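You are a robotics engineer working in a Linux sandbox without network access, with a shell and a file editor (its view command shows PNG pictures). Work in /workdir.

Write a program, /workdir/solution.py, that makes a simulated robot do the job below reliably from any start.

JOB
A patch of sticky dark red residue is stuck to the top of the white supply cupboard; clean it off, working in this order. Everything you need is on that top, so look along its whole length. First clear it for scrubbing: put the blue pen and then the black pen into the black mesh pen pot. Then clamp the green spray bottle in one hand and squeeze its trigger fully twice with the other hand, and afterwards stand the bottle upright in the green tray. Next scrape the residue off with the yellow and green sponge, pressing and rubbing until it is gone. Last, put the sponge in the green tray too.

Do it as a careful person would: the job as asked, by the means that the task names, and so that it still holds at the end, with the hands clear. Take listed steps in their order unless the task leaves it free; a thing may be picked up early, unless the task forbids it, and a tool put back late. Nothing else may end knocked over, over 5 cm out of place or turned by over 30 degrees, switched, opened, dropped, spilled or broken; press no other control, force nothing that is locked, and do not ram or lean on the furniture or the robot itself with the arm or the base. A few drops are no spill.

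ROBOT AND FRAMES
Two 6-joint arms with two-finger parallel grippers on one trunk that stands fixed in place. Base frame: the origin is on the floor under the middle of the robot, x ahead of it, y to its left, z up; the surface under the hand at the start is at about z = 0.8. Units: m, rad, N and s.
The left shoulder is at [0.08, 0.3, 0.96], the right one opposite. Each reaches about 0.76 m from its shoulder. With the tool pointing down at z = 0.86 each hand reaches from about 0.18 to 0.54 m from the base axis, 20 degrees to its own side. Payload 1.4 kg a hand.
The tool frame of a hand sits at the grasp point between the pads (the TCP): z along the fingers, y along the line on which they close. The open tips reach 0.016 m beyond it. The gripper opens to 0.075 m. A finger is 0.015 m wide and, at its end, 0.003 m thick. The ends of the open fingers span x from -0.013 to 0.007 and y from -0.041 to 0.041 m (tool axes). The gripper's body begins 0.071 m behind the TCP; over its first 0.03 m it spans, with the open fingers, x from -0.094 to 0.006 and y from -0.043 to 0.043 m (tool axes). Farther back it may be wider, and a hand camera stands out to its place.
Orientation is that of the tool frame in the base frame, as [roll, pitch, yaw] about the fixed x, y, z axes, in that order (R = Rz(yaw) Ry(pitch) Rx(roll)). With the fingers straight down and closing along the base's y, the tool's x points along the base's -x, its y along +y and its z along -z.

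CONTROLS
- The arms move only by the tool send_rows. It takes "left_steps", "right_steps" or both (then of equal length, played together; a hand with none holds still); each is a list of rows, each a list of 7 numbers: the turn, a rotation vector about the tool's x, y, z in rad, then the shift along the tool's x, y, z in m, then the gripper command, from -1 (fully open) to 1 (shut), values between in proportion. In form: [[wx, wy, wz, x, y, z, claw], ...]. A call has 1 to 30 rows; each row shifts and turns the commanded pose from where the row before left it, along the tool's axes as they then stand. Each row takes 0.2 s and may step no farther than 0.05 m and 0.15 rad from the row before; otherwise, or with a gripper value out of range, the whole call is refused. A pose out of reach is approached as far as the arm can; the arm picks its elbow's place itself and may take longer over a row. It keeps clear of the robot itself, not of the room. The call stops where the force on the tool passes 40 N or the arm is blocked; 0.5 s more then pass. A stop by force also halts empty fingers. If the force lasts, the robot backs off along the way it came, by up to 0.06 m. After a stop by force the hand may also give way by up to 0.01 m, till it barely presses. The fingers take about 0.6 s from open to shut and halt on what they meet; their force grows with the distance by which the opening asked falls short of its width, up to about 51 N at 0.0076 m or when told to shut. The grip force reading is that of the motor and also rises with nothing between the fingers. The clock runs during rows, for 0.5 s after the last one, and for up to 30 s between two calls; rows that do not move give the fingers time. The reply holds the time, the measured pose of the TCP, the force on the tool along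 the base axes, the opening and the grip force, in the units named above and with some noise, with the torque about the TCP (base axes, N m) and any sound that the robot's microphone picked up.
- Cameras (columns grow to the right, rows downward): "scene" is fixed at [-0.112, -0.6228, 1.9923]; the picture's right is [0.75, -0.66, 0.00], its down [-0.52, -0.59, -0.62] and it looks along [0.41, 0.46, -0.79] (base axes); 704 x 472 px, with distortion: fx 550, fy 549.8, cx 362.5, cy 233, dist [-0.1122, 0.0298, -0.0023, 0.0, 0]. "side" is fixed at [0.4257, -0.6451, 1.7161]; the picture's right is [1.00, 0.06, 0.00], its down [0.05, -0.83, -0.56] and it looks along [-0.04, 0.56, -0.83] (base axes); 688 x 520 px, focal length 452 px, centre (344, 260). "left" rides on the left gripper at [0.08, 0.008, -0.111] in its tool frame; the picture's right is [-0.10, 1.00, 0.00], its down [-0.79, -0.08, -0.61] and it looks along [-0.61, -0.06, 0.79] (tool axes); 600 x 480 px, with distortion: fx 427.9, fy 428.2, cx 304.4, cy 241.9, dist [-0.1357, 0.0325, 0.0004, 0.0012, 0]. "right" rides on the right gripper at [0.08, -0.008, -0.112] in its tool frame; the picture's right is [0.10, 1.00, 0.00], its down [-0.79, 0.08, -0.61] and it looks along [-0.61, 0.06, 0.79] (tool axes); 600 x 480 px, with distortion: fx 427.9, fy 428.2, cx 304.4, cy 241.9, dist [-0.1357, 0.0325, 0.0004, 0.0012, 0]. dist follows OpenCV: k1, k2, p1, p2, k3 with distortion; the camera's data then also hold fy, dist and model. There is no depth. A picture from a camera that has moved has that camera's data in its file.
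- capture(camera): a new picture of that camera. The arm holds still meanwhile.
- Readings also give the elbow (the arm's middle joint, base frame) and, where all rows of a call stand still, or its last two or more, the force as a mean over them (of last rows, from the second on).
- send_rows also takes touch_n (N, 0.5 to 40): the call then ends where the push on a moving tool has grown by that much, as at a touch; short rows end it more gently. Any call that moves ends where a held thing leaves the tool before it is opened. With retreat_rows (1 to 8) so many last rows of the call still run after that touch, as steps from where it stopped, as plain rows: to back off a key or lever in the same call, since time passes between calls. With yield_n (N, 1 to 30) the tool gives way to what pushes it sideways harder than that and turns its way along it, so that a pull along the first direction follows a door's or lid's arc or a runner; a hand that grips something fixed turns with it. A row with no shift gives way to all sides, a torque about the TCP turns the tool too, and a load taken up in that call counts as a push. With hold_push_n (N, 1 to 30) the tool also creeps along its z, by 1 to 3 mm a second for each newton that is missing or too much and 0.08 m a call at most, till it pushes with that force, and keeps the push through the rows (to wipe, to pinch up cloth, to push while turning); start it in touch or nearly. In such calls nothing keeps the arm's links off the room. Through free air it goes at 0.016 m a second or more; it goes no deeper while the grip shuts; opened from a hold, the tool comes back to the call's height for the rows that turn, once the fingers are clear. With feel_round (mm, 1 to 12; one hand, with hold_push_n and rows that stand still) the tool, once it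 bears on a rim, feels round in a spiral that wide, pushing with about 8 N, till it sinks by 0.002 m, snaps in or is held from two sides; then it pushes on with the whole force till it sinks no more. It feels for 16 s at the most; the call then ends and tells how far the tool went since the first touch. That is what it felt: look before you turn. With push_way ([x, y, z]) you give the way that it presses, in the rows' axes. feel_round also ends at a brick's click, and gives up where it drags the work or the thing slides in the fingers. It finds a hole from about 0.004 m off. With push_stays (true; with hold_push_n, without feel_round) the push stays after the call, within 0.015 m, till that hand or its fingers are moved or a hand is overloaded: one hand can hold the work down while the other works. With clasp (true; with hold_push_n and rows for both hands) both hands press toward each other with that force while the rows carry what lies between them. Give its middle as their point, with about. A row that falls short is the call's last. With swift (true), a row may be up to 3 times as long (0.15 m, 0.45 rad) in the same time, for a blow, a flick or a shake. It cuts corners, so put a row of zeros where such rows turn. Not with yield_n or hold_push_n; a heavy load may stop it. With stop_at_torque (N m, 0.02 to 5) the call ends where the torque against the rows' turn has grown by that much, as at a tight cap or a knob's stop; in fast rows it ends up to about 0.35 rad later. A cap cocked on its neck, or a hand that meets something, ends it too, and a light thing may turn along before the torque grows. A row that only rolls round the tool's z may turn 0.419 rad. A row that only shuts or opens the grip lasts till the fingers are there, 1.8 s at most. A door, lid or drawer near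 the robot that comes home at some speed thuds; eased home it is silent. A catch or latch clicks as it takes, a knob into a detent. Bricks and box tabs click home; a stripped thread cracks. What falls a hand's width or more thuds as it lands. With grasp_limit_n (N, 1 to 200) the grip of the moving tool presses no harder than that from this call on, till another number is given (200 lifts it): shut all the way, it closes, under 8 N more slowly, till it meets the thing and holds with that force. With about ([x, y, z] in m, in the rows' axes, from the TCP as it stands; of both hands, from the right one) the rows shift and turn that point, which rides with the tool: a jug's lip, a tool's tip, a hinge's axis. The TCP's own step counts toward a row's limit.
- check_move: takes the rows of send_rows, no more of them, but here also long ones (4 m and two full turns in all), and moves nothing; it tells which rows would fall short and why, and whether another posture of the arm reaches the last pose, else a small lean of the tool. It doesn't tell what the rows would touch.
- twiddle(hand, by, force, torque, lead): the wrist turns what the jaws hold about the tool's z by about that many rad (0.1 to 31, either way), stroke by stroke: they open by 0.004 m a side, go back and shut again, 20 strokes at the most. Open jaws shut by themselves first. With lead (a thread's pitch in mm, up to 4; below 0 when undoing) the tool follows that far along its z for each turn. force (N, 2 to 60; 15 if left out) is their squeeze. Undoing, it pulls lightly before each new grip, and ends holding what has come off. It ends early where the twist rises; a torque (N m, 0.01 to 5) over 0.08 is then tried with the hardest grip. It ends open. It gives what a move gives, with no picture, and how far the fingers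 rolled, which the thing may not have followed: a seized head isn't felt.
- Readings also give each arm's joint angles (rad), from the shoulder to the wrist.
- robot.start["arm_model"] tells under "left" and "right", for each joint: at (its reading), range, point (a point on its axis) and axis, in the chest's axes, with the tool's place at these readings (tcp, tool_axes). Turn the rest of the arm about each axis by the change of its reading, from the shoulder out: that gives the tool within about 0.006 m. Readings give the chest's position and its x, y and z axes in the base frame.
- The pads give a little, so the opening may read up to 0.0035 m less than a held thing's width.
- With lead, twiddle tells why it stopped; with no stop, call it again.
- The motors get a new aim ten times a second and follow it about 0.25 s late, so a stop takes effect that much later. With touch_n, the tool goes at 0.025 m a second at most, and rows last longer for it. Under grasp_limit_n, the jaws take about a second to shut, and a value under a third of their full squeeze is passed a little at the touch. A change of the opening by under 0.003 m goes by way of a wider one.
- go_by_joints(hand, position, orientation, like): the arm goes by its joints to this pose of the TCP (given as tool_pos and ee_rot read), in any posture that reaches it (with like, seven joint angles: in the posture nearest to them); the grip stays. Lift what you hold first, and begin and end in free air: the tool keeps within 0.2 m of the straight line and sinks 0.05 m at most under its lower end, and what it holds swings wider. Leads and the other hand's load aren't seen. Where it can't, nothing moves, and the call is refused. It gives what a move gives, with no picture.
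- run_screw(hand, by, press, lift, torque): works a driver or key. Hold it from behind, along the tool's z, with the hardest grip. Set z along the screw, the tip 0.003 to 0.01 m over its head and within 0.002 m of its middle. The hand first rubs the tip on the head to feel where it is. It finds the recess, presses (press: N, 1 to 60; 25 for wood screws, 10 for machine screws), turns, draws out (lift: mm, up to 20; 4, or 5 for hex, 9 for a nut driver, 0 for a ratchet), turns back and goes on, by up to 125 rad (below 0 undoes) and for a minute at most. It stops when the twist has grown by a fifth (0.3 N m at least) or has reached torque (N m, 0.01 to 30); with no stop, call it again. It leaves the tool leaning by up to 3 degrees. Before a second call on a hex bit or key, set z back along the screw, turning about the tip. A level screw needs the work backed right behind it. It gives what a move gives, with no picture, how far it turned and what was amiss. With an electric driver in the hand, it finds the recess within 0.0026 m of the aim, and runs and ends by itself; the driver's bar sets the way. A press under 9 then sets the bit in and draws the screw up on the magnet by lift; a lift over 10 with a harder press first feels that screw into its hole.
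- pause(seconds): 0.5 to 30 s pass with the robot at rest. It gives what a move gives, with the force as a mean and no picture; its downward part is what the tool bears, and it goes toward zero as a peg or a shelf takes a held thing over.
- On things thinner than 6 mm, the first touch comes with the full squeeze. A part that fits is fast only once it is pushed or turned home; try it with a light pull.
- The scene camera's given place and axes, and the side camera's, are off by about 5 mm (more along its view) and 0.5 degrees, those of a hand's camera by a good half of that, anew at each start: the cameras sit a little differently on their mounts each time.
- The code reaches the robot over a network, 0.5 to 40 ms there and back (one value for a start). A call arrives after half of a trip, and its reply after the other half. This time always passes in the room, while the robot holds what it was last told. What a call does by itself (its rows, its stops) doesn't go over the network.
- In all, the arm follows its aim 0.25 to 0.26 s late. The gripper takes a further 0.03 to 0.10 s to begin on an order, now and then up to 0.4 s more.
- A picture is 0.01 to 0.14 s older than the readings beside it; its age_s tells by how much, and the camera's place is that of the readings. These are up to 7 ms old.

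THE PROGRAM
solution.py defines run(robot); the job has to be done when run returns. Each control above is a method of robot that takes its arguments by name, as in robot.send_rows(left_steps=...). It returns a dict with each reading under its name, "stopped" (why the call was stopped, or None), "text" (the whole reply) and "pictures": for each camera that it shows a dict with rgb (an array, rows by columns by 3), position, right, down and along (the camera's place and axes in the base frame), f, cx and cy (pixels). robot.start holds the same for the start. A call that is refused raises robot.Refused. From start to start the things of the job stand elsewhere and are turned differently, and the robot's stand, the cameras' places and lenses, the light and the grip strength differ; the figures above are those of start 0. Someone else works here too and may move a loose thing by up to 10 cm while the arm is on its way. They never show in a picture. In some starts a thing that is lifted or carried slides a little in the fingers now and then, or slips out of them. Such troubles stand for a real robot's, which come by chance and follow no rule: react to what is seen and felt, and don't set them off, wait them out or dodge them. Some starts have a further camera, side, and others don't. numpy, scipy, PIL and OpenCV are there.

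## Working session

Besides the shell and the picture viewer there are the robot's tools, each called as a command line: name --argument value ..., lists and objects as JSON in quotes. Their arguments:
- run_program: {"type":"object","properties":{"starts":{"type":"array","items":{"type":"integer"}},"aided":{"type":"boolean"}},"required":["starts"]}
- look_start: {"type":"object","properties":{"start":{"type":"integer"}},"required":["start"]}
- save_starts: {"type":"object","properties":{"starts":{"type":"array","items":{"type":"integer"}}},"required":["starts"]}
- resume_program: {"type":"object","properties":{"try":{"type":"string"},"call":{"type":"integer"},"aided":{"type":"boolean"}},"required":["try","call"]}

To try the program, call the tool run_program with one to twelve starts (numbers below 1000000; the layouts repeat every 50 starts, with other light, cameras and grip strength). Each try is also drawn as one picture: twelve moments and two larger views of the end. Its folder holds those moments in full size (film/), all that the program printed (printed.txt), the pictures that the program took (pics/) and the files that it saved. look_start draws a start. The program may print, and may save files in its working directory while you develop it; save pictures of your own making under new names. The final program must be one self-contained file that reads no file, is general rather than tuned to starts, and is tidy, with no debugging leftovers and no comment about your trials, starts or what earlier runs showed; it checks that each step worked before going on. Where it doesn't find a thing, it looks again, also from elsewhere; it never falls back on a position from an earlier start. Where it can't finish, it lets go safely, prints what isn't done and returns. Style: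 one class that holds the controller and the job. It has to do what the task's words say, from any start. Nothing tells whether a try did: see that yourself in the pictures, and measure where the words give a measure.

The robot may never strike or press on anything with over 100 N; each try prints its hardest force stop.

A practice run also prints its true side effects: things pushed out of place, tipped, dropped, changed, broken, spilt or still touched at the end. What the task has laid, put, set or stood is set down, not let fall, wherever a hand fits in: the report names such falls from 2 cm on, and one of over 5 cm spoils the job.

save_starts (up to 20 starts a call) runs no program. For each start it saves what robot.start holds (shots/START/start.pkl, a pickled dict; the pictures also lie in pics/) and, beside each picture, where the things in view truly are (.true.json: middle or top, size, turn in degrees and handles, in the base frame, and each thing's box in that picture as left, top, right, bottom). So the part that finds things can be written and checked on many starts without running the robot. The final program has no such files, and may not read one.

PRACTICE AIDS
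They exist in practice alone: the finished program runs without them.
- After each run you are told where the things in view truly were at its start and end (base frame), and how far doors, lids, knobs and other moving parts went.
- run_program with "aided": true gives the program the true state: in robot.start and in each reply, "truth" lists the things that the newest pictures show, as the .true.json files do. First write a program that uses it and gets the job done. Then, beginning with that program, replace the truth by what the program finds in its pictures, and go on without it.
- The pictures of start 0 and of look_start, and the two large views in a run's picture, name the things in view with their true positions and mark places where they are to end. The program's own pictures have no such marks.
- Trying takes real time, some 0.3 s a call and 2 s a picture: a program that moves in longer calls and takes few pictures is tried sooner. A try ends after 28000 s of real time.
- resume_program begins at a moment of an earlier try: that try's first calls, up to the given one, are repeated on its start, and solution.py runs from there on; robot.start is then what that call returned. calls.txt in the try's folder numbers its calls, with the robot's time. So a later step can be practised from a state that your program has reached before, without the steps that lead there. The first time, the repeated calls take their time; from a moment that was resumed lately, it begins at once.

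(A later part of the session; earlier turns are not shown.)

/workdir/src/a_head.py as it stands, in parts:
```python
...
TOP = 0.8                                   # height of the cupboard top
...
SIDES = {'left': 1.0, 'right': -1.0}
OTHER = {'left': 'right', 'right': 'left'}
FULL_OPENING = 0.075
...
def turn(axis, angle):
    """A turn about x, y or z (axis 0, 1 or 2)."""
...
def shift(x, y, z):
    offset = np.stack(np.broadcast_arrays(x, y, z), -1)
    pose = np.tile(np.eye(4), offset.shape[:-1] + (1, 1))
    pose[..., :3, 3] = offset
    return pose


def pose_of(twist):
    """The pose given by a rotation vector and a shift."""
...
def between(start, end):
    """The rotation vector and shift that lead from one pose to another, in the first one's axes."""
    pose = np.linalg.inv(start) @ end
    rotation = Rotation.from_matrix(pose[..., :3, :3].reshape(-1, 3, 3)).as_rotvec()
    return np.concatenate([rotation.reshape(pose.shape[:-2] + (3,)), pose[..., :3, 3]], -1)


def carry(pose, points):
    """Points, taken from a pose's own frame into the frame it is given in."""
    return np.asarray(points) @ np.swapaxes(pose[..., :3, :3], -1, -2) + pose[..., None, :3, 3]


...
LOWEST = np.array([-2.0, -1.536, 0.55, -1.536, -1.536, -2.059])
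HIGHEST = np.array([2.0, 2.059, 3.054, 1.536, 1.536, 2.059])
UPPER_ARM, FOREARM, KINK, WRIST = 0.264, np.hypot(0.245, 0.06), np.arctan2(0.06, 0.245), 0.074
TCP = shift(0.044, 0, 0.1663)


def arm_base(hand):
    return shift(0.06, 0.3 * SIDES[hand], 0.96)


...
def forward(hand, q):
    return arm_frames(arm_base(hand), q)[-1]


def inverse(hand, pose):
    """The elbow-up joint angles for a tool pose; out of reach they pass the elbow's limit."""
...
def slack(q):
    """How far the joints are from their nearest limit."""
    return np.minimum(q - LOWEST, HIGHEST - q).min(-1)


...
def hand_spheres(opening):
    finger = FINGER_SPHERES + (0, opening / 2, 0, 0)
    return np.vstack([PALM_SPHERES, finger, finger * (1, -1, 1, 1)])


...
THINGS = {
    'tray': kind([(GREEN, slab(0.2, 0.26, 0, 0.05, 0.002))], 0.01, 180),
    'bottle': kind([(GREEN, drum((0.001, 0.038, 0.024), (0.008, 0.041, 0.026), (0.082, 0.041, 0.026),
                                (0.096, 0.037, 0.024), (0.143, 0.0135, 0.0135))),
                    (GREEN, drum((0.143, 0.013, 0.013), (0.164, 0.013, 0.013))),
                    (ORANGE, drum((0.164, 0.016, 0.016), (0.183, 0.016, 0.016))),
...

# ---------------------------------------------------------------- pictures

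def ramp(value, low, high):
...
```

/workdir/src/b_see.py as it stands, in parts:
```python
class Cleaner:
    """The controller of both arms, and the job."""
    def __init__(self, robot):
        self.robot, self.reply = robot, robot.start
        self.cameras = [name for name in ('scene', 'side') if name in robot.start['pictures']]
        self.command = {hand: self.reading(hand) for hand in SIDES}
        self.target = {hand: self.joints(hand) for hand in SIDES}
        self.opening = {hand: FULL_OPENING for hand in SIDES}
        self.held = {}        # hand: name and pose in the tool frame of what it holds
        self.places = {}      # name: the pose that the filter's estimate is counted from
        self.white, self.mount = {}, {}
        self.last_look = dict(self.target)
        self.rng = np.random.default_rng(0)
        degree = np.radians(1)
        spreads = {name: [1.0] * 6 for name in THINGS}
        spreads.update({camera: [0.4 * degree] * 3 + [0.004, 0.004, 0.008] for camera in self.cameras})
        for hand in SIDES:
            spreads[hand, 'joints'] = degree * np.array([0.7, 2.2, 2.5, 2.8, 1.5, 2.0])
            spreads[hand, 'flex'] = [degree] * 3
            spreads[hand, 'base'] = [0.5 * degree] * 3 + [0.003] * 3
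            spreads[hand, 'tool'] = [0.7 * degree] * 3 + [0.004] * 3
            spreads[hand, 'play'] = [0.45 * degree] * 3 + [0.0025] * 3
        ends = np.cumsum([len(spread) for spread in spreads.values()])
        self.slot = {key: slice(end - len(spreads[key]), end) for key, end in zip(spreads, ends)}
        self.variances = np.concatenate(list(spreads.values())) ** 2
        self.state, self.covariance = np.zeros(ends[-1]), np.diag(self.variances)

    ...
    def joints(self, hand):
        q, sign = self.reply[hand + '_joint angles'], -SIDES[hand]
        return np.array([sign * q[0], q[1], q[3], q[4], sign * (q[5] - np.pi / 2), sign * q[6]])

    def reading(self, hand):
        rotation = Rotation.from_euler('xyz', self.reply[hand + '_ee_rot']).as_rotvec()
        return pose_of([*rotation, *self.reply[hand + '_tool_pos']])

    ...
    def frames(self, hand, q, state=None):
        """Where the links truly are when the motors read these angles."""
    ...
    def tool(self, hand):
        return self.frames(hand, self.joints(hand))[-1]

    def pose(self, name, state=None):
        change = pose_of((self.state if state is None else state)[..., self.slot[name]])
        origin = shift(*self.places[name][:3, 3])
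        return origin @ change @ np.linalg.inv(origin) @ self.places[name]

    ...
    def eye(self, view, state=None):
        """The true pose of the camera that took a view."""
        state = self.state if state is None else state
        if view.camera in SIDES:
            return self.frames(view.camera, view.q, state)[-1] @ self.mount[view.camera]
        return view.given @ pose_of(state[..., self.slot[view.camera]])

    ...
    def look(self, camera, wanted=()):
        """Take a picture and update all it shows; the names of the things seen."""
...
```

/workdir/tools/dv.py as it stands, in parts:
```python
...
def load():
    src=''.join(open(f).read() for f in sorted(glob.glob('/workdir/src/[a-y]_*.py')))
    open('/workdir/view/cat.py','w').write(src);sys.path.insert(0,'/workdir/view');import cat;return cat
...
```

View /workdir/view/a.png

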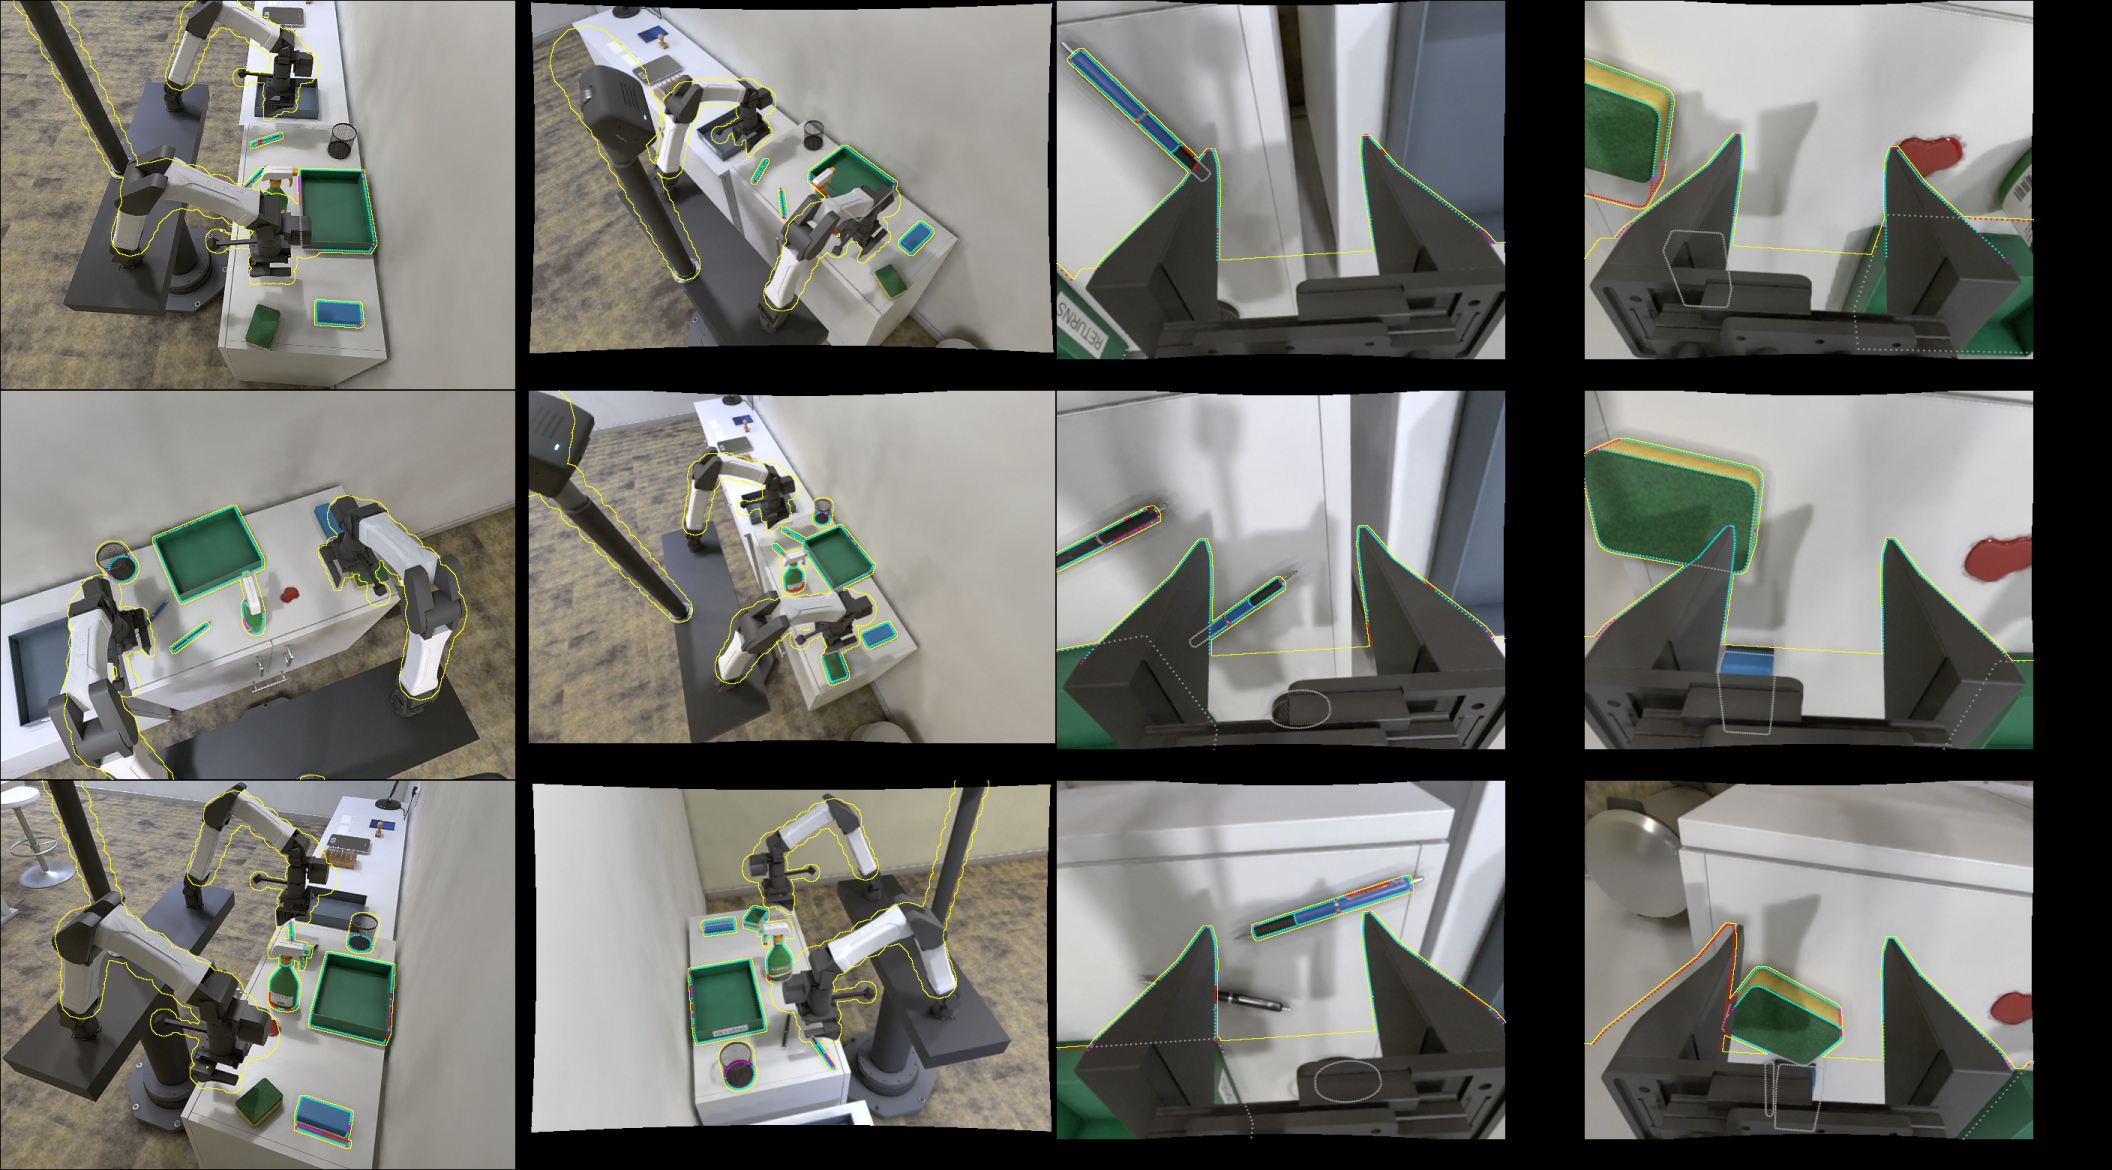

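```bash
cd /workdir; python3 - <<'E'
a=open('src/a_head.py').read()
a=a.replace('''TCP = shift(0.044, 0, 0.1663)
''','''TCP = shift(0.044, 0, 0.1663)
STIFFNESS = np.array([80, 80, 80, 10, 10, 10])                     # N m per rad
FRICTION = np.array([0.004, 0.008, 0.008, 0.006, 0.007, 0.004])    # how far a joint trails its command
PARKED = np.array([1.2, -0.5, 1.7, 1.0, 0, 0])
''')
a=a.replace('''# ---------------------------------------------------------------- pictures
''','''def block(pose, corners, rounded=False):
    """The box round some points as an obstacle: its inverse pose, half sizes and corner radius."""
    low, high = np.min(corners, 0), np.max(corners, 0)
    radius = min(high[:2] - low[:2]) / 2 * rounded
    return np.linalg.inv(pose @ shift(*(low + high) / 2)), (high - low) / 2 - (radius, radius, 0), radius


def gaps(points, blocks):
    """The distance of each point from the nearest block."""
    poses, halves, radii = map(np.array, zip(*blocks))
    local = (points @ poses[:, :3, :3].reshape(-1, 3).T).reshape(points.shape[:-1] + (-1, 3)) + poses[:, :3, 3]
    x, y, z = np.moveaxis(np.abs(local) - halves, -1, 0)

    def corner(a, b):
        return np.hypot(np.maximum(a, 0), np.maximum(b, 0)) + np.minimum(np.maximum(a, b), 0)

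    return corner(corner(x, y) - radii, z).min(-1)


# ---------------------------------------------------------------- pictures
''')
open('src/a_head.py','w').write(a)
b=open('src/b_see.py').read()
b=b.replace('''        self.held = {} ''','''        self.load = {hand: (0.0, np.zeros(3)) for hand in SIDES}  # downward force and where it acts
        self.trim = {hand: np.zeros(6) for hand in SIDES}
        self.drift = {hand: np.zeros(6) for hand in SIDES}        # the way each joint last moved
        self.held = {} ''')
b=b.replace("        self.rng =","        self.viewpoints = []\n        self.rng =")
open('src/b_see.py','w').write(b)
E
cat > src/c_move.py <<'E'
    # ------------------------------------------------------------ planning

    def aim(self, hand, pose):
        """The motor angles at which the tool truly is at this pose."""
        q = inverse(hand, pose)
        for _ in range(3):
            q = inverse(hand, pose @ np.linalg.inv(self.frames(hand, q)[-1]) @ forward(hand, q))
        return q

    def obstacles(self, ignore=()):
        """The furniture, the robot's trunk and the things not held, as blocks."""
        floor, wall = np.eye(4), self.wall() if 'tray' in self.places else 0.68
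        blocks = [block(floor, [(0.2, -2, 0), (2, 2, TOP - 0.1 * ('top' in ignore))]),
                  block(floor, [(wall, -2, 0), (2, 2, 3)]),
                  block(floor, [(-0.1, -0.45, 0), (0.18, 0.45, 0.89)]),
                  block(floor, [(-0.075, -0.035, 0), (-0.005, 0.035, 1.5)], True),
                  block(floor, [(-0.12, -0.13, 1.47), (0.1, 0.13, 1.8)])]
        blocks += [block(arm_base(hand), [(-0.045, -0.045, -0.1), (0.045, 0.045, 0.04)], True) for hand in SIDES]
        if 'bottle' not in self.places:
            blocks.append(block(floor, [(0.25, -0.45, 0), (1, 0.35, TOP + 0.23)]))
        for name in self.places.keys() - set(ignore) - {held[0] for held in self.held.values()}:
            if name == 'tray':
                for x, y in ((1, 1), (-1, -1)):
                    blocks.append(block(self.pose(name), np.array([(0.1, 0.13, 0), (0.094, -0.13, 0.05)]) * (x, y, 1)))
                    blocks.append(block(self.pose(name), np.array([(0.1, 0.13, 0), (-0.1, 0.124, 0.05)]) * (x, y, 1)))
            else:
                blocks += [block(self.pose(name), corners, name in ('pot', 'bottle') and len(corners) > 8)
                           for _, corners in THINGS[name].cover]
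        return blocks

    def tool_spheres(self, hand):
        """Spheres round the hand and what it holds."""
        spheres = hand_spheres(self.opening[hand])
        if hand in self.held:
            name, grip = self.held[hand]
            balls = np.array(BULK[name.split()[-1]])
            spheres = np.vstack([spheres, np.c_[carry(grip, balls[:, :3]), balls[:, 3]]])
        return spheres

    def clearance(self, hand, q, ignore=(), tool=None):
        """The least gap between the arm at these joint angles and anything else; negative out of reach."""
        centres, radii = self.spheres(hand, q, self.tool_spheres(hand) if tool is None else tool)
        least = (gaps(centres[..., 2:, :], self.obstacles(ignore)) - radii[2:]).min(-1)
        pairs = [(centres[..., 14:, :], radii[14:], centres[..., :9, :], radii[:9] - 0.02)]
        if 'arm' not in ignore:
            other = OTHER[hand]
            pairs.append((centres, radii) + self.spheres(other, self.joints(other), self.tool_spheres(other)))
        for near, near_radii, far, far_radii in pairs:
            squares = ((near ** 2).sum(-1)[..., :, None] + (far ** 2).sum(-1)[..., None, :]
                       - 2 * near @ np.swapaxes(far, -1, -2))
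            least = np.minimum(least, (np.sqrt(np.abs(squares)) - near_radii[:, None] - far_radii).min((-1, -2)))
        return np.where(slack(q) > 0.03, least, -1)

    def route(self, hand, goal):
        """Corners of a path through the joints that keeps clear of everything, or None."""
        ends = np.array([self.target[hand], goal])
        room = self.clearance(hand, ends) - 0.003
        tips = forward(hand, ends)[:, :3, 3]

        def free(start, end):
            q = np.linspace(start, end, 3 + int(np.abs(end - start).max() / 0.04))
            away = np.linalg.norm(forward(hand, q)[:, None, :3, 3] - tips, axis=-1)
            away = np.maximum(away, 0.1 * np.abs(q[:, None] - ends).max(-1))
            return (self.clearance(hand, q) > np.minimum((room + 0.25 * away).min(1), 0.035)).all()

        if free(*ends):
            return [goal]
        vias = ends[0] + self.rng.uniform(-0.1, 1.1, (1500, 6)) * (goal - ends[0])
        vias += self.rng.uniform(0, 1, (1500, 1)) * self.rng.normal((0, -0.5, -0.1, -0.2, 0, 0), 0.5, (1500, 6))
        vias = vias[self.clearance(hand, vias) > 0.04]
        lengths = np.linalg.norm((vias[:, None] - ends) * (1.5, 1.5, 1.5, 1, 0.7, 0.5), axis=-1).sum(1)
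        outward, inward = [], []
        for via in vias[np.argsort(lengths)][:300:2]:
            leaves, arrives = free(ends[0], via), free(via, goal)
            if leaves and arrives:
                return [via, goal]
            outward += [via] * bool(leaves)
            inward += [via] * bool(arrives)
        return next(([first, second, goal] for first in outward[:25] for second in inward[:25]
                     if free(first, second)), None)

    def viewpoint(self, hand, points, distance):
        """Joint angles from which the hand's camera shows these points well, from a new side."""
        count, rng = 6000, self.rng
        ray = turn(2, rng.uniform(-np.pi, np.pi, count)) @ turn(1, np.pi - rng.uniform(0, 0.9, count))
        eyes = (shift(*points.mean(0)) @ ray @ turn(2, rng.uniform(-np.pi, np.pi, count))
                @ shift(0, 0, -distance * rng.uniform(0.8, 1.4, count)) @ turn(0, -rng.uniform(0.1, 0.4, count)))
        q = self.aim(hand, eyes @ np.linalg.inv(self.mount[hand]))
        eyes, q = eyes[slack(q) > 0.1], q[slack(q) > 0.1]
        eyes, q = (part[self.clearance(hand, q) > 0.04] for part in (eyes, q))
        if not len(q):
            return None
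        x, y, z = np.moveaxis(carry(np.linalg.inv(eyes), points), -1, 0)
        below = np.where(np.abs(x / z) < 0.2, 0.15 * (self.opening[hand] > 0.06), np.abs(x / z) * 0.6 - 0.2)
        shown = (np.abs(x / z) < 0.62) & (y / z > -0.48) & (y / z < below - 0.1)
        if 'bottle' in self.places:
            rays = points + np.linspace(0.1, 0.7, 8)[:, None, None, None] * (eyes[:, None, :3, 3] - points)
            shown &= gaps(rays, [block(self.pose('bottle'), [(-0.04, -0.025, 0), (0.05, 0.025, 0.225)])]).min(0) > 0
        score = shown.mean(1) - 0.2 * z.mean(1) / distance - 0.03 * np.linalg.norm(q - self.target[hand], axis=1)
        for used in self.viewpoints[-4:]:
            score -= 0.3 * np.exp(-np.linalg.norm(eyes[:, :3, 3] - used, axis=1) / 0.1)
        self.viewpoints.append(eyes[score.argmax(), :3, 3])
        return q[score.argmax()]

    # ------------------------------------------------------------ moving

    def give(self, hand, q):
        """How far the soft joints give way under the hand's load."""
        weight, point = self.load[hand]
        nudged = q[..., None, :] + np.vstack([np.zeros(6), 1e-5 * np.eye(6)])
        heights = carry(forward(hand, nudged), [point])[..., 0, 2]
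        return weight * (heights[..., 1:] - heights[..., :1]) / 1e-5 / STIFFNESS

    def send(self, hand, poses, **options):
        """Command these tool poses, one a row. False if the robot stopped on the way."""
        claw = 1 - 2 * self.opening[hand] / FULL_OPENING
        for first in range(0, len(poses), 30):
            chain = np.array([self.command[hand], *poses[first:first + 30]])
            rows = [[*map(float, step), float(claw)] for step in between(chain[:-1], chain[1:])]
            self.reply = self.robot.send_rows(**{hand + '_steps': rows}, **options)
            self.command[hand] = chain[-1]
            if self.reply['stopped'] or 'out of reach' in self.reply['text']:
                self.command[hand], self.target[hand] = self.reading(hand), self.joints(hand)
                self.trim[hand] = np.zeros(6)
                return False
        return True

    def follow(self, hand, path, pace=1.0):
        """Run along closely spaced joint angles, making up for load and friction."""
        ways = []
        for step in np.diff(np.vstack([self.target[hand], path]), axis=0):
            self.drift[hand] = np.clip(self.drift[hand] + step / 0.002, -1, 1)
            ways.append(self.drift[hand])
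        give = self.give(hand, path)
        q = path + give + self.trim[hand] + np.array(ways) * (FRICTION + 0.15 * np.abs(give))
        q = np.vstack([inverse(hand, self.command[hand]), np.clip(q, LOWEST + 0.005, HIGHEST - 0.005)])
        poses = forward(hand, q)
        steps = between(poses[:-1], poses[1:])
        effort = np.max([np.linalg.norm(steps[:, :3], axis=1) / 0.135, np.linalg.norm(steps[:, 3:], axis=1) / 0.045,
                         np.abs(np.diff(q, axis=0)).max(1) / 0.16], 0) / pace
        clock = np.concatenate([[0], np.cumsum(effort + 1e-9)])
        ticks = np.arange(int(clock[-1]) + 3)
        speeds = np.minimum(np.minimum(ticks + 1, ticks[::-1] + 0.5) / 2.5, 1)
        times = np.cumsum(speeds) * clock[-1] / speeds.sum()
        self.target[hand] = path[-1]
        return self.send(hand, forward(hand, np.transpose([np.interp(times, clock, joint) for joint in q.T])))

    def travel(self, hand, goal, pace=1.0):
        """Go to these joint angles round all obstacles."""
        corners = self.route(hand, goal)
        self.trim[hand] = np.zeros(6)
        if corners is None:
            return False
        return all(self.follow(hand, np.linspace(self.target[hand], corner, 60)[1:], pace) for corner in corners)

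    def straight(self, hand, pose, start=None):
        """Joint angles along the straight way of the tool to a pose."""
        start = self.frames(hand, self.target[hand])[-1] if start is None else start
        return self.aim(hand, start @ pose_of(np.linspace(0, 1, 25)[1:, None] * between(start, pose)))

    def glide(self, hand, pose, pace=0.5):
        """Move the tool straight to a pose."""
        path = self.straight(hand, pose)
        return slack(path).min() > 0 and self.follow(hand, path, pace)

    def miss(self, hand):
        """How far the tool is from where it should be, in its own axes."""
        return between(forward(hand, self.joints(hand)), forward(hand, self.target[hand]))

    def settle(self, hand, tolerance=0.0015, tries=4):
        """In free air, correct the command until the tool is where it should be."""
        for _ in range(tries):
            if np.linalg.norm(self.miss(hand) * (0.1, 0.1, 0.1, 1, 1, 1)) < tolerance:
                break
            error = np.clip(self.target[hand] - self.joints(hand), -0.05, 0.05)
            error[np.abs(error) < 0.1 * FRICTION + 0.001] = 0
            self.trim[hand] += error * np.where(error * self.drift[hand] < 0, 0.3, 1)
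            self.drift[hand] = np.where(error == 0, self.drift[hand], np.sign(error))
            self.follow(hand, self.target[hand][None])

    def grip(self, hand, opening, **options):
        """Set the fingers; how far they are open then."""
        self.opening[hand] = opening
        self.send(hand, [self.command[hand]] * 3, **options)
        return self.reply[hand + '_opening']

    def park(self, hand):
        return self.travel(hand, PARKED * (SIDES[hand], 1, 1, 1, 1, 1))

    def inspect(self, hand, points, distance, wanted=()):
        """Take the hand's camera to where it shows these points, and look."""
        goal = self.viewpoint(hand, points, distance)
        return self.look(hand, wanted) if goal is not None and self.travel(hand, goal) else set()

E
python3 - <<'E'
a=open('/workdir/src/a_head.py').read()
a=a.replace('''def block(pose''','''# Spheres (x, y, z, radius) round the things that are carried.
BULK = {'pen': [(x, 0, 0, 0.006) for x in np.linspace(-0.065, 0.065, 9)],
        'sponge': [(x, y, 0.016, 0.017) for x in (-0.032, 0, 0.032) for y in (-0.017, 0.017)],
        'bottle': [(x, 0, z, 0.027) for x in (-0.017, 0.017) for z in (0.024, 0.055, 0.09)]
        + [(x, 0, 0.21, 0.016) for x in (-0.028, 0, 0.025, 0.045)] + [(0, 0, 0.135, 0.022), (0, 0, 0.172, 0.017)]}


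def block(pose''')
open('/workdir/src/a_head.py','w').write(a)
E
cat > src/z_dev.py <<'E'


# ---- practice harness (not part of the program)
import pickle as _pk, time as _tm
class _Rec:
    def __init__(s, robot):
        s._r = robot; s.start = robot.start; s.Refused = robot.Refused; s.log = [('start', {}, robot.start, None)]; s.c = None
    def __getattr__(s, name):
        f = getattr(s._r, name)
        def g(**kw):
            r = f(**kw)
            c = s.c
            note = None if c is None else dict(target={h: v.copy() for h, v in c.target.items()}, cmd=dict(c.command), trim={h: v.copy() for h, v in c.trim.items()}, load=dict(c.load), held=dict(c.held),
                                                 poses={n: c.pose(n) for n in c.places}, cpu=_tm.process_time(), fn=[fr.f_code.co_name for fr in _frames()][:6])
            s.log.append((name, kw, r, note))
            return r
        return g
def _frames():
    import sys
    fr = sys._getframe(2)
    while fr: 
        yield fr
        fr = fr.f_back
def run(robot):
    rec = _Rec(robot)
    try:
        c = rec.c = Cleaner(rec)
        _main(c)
    finally:
        _pk.dump(rec.log, open('log.pkl', 'wb'))
        print('cpu', round(_tm.process_time()))
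E
cat > tools/x_survey.py <<'E'
def _main(c):
    for hand in SIDES:
        pic = c.robot.start['pictures'][hand]; g=np.eye(4); g[:3]=np.transpose([pic[k] for k in ('right','down','along','position')])
        c.mount[hand]=np.linalg.inv(c.reading(hand))@g
        c.glide(hand, shift(0,0,.09)@c.tool(hand), 1)
        c.follow(hand, np.linspace(c.target[hand], [0,0,1.5,1.2,0,0], 30))
        print(c.park(hand))
    for cam in c.cameras: print(cam, c.look(cam))
    for hand in SIDES:
        for y in ((0.22,0.0,0.2) if hand=='left' else (-0.33,-0.1,-0.25)):
            P=np.mgrid[0.32:0.73:0.05,y-.15:y+.16:0.05,TOP:TOP+.01].reshape(3,-1).T
            print(hand, c.inspect(hand,P,0.5), c.target[hand].round(2))
        c.travel(hand, c.aim(hand, shift(.36,.1*SIDES[hand],1.12)@turn(2,-.6*SIDES[hand])@turn(1,1.9)))
        for k in range(5):
            c.glide(hand, shift(*c.rng.normal(0,.012 if k<3 else .003,3))@c.frames(hand,c.target[hand])[-1]); c.settle(hand,0.001)
        c.park(hand)
E
cat > tools/build.sh <<'E'
#!/bin/bash
cd /workdir
if [ "$1" = final ]; then cat src/[a-y]_*.py > solution.py; else cat src/[a-y]_*.py src/z_dev.py $1 > solution.py; fi
python3 -m py_compile solution.py
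E
chmod +x tools/build.sh; tools/build.sh tools/x_survey.py
```

```text
(no output)
```

run_program --starts '[0]' --aided true

```text
start 0: the program ran to its end; ended at 80 s after 52 calls; force stops 0; side effects: none; picture: runs/011_start0/film.png
truly, at the start (base frame, m): pen middle [0.406, 0.206, 0.805], turned 28.0 degrees; pen pot middle [0.664, 0.173, 0.849], turned 0.0 degrees; pen middle [0.372, 0.027, 0.805], turned 56.0 degrees; small spray bottle middle [0.448, -0.1, 0.912], turned -180.0 degrees; small spray bottle trigger middle [0.479, -0.1, 0.98], turned to -0.0 degrees (shut 0.0, open 20.0); returns tray top [0.624, -0.085, 0.803], turned 2.0 degrees; sponge middle [0.427, -0.447, 0.816]; returns tray middle [0.624, -0.085, 0.825], turned -178.0 degrees; packed tray middle [0.476, 0.5, 0.755], turned -90.0 degrees; whiteboard wiper middle [0.62, -0.4, 0.814], turned -180.0 degrees; right supply cupboard door middle [0.325, -0.299, 0.541], turned to 0.0 degrees (shut 0.0, open 108.0); left supply cupboard door middle [0.325, 0.099, 0.541], turned to 0.0 degrees (shut 0.0, open 108.0)
truly, at the end (base frame, m): pen middle [0.406, 0.206, 0.805], turned 28.0 degrees; pen pot middle [0.664, 0.173, 0.849], turned 0.0 degrees; pen middle [0.372, 0.027, 0.805], turned 56.0 degrees; small spray bottle middle [0.448, -0.1, 0.912], turned -180.0 degrees; small spray bottle trigger middle [0.479, -0.1, 0.98], turned to -0.0 degrees (shut 0.0, open 20.0); returns tray top [0.624, -0.085, 0.803], turned 2.0 degrees; sponge middle [0.427, -0.447, 0.816]; returns tray middle [0.624, -0.085, 0.825], turned -178.0 degrees
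truly, parts that move: small spray bottle trigger turns from 0 (shut) to 20 (open) degrees: -0 at the start, -0 to -0 on the way, -0 at the end; right supply cupboard door turns from 0 (shut) to 108 (open) degrees: 0 at the start, 0 to 0 on the way, 0 at the end; left supply cupboard door turns from 0 (shut) to 108 (open) degrees: 0 at the start, 0 to 0 on the way, 0 at the end
True
True
scene {'wiper', 'bottle', 'blue pen', 'black pen', 'tray', 'sponge'}
side {'wiper', 'bottle', 'blue pen', 'black pen', 'tray', 'pot'}
left set() [ 1.2 -0.5  1.7  1.   0.   0. ]
left set() [ 1.2 -0.5  1.7  1.   0.   0. ]
left set() [ 1.2 -0.5  1.7  1.   0.   0. ]
right set() [-1.2 -0.5  1.7  1.   0.   0. ]
right set() [-1.2 -0.5  1.7  1.   0.   0. ]
right set() [-1.2 -0.5  1.7  1.   0.   0. ]
cpu 8
```

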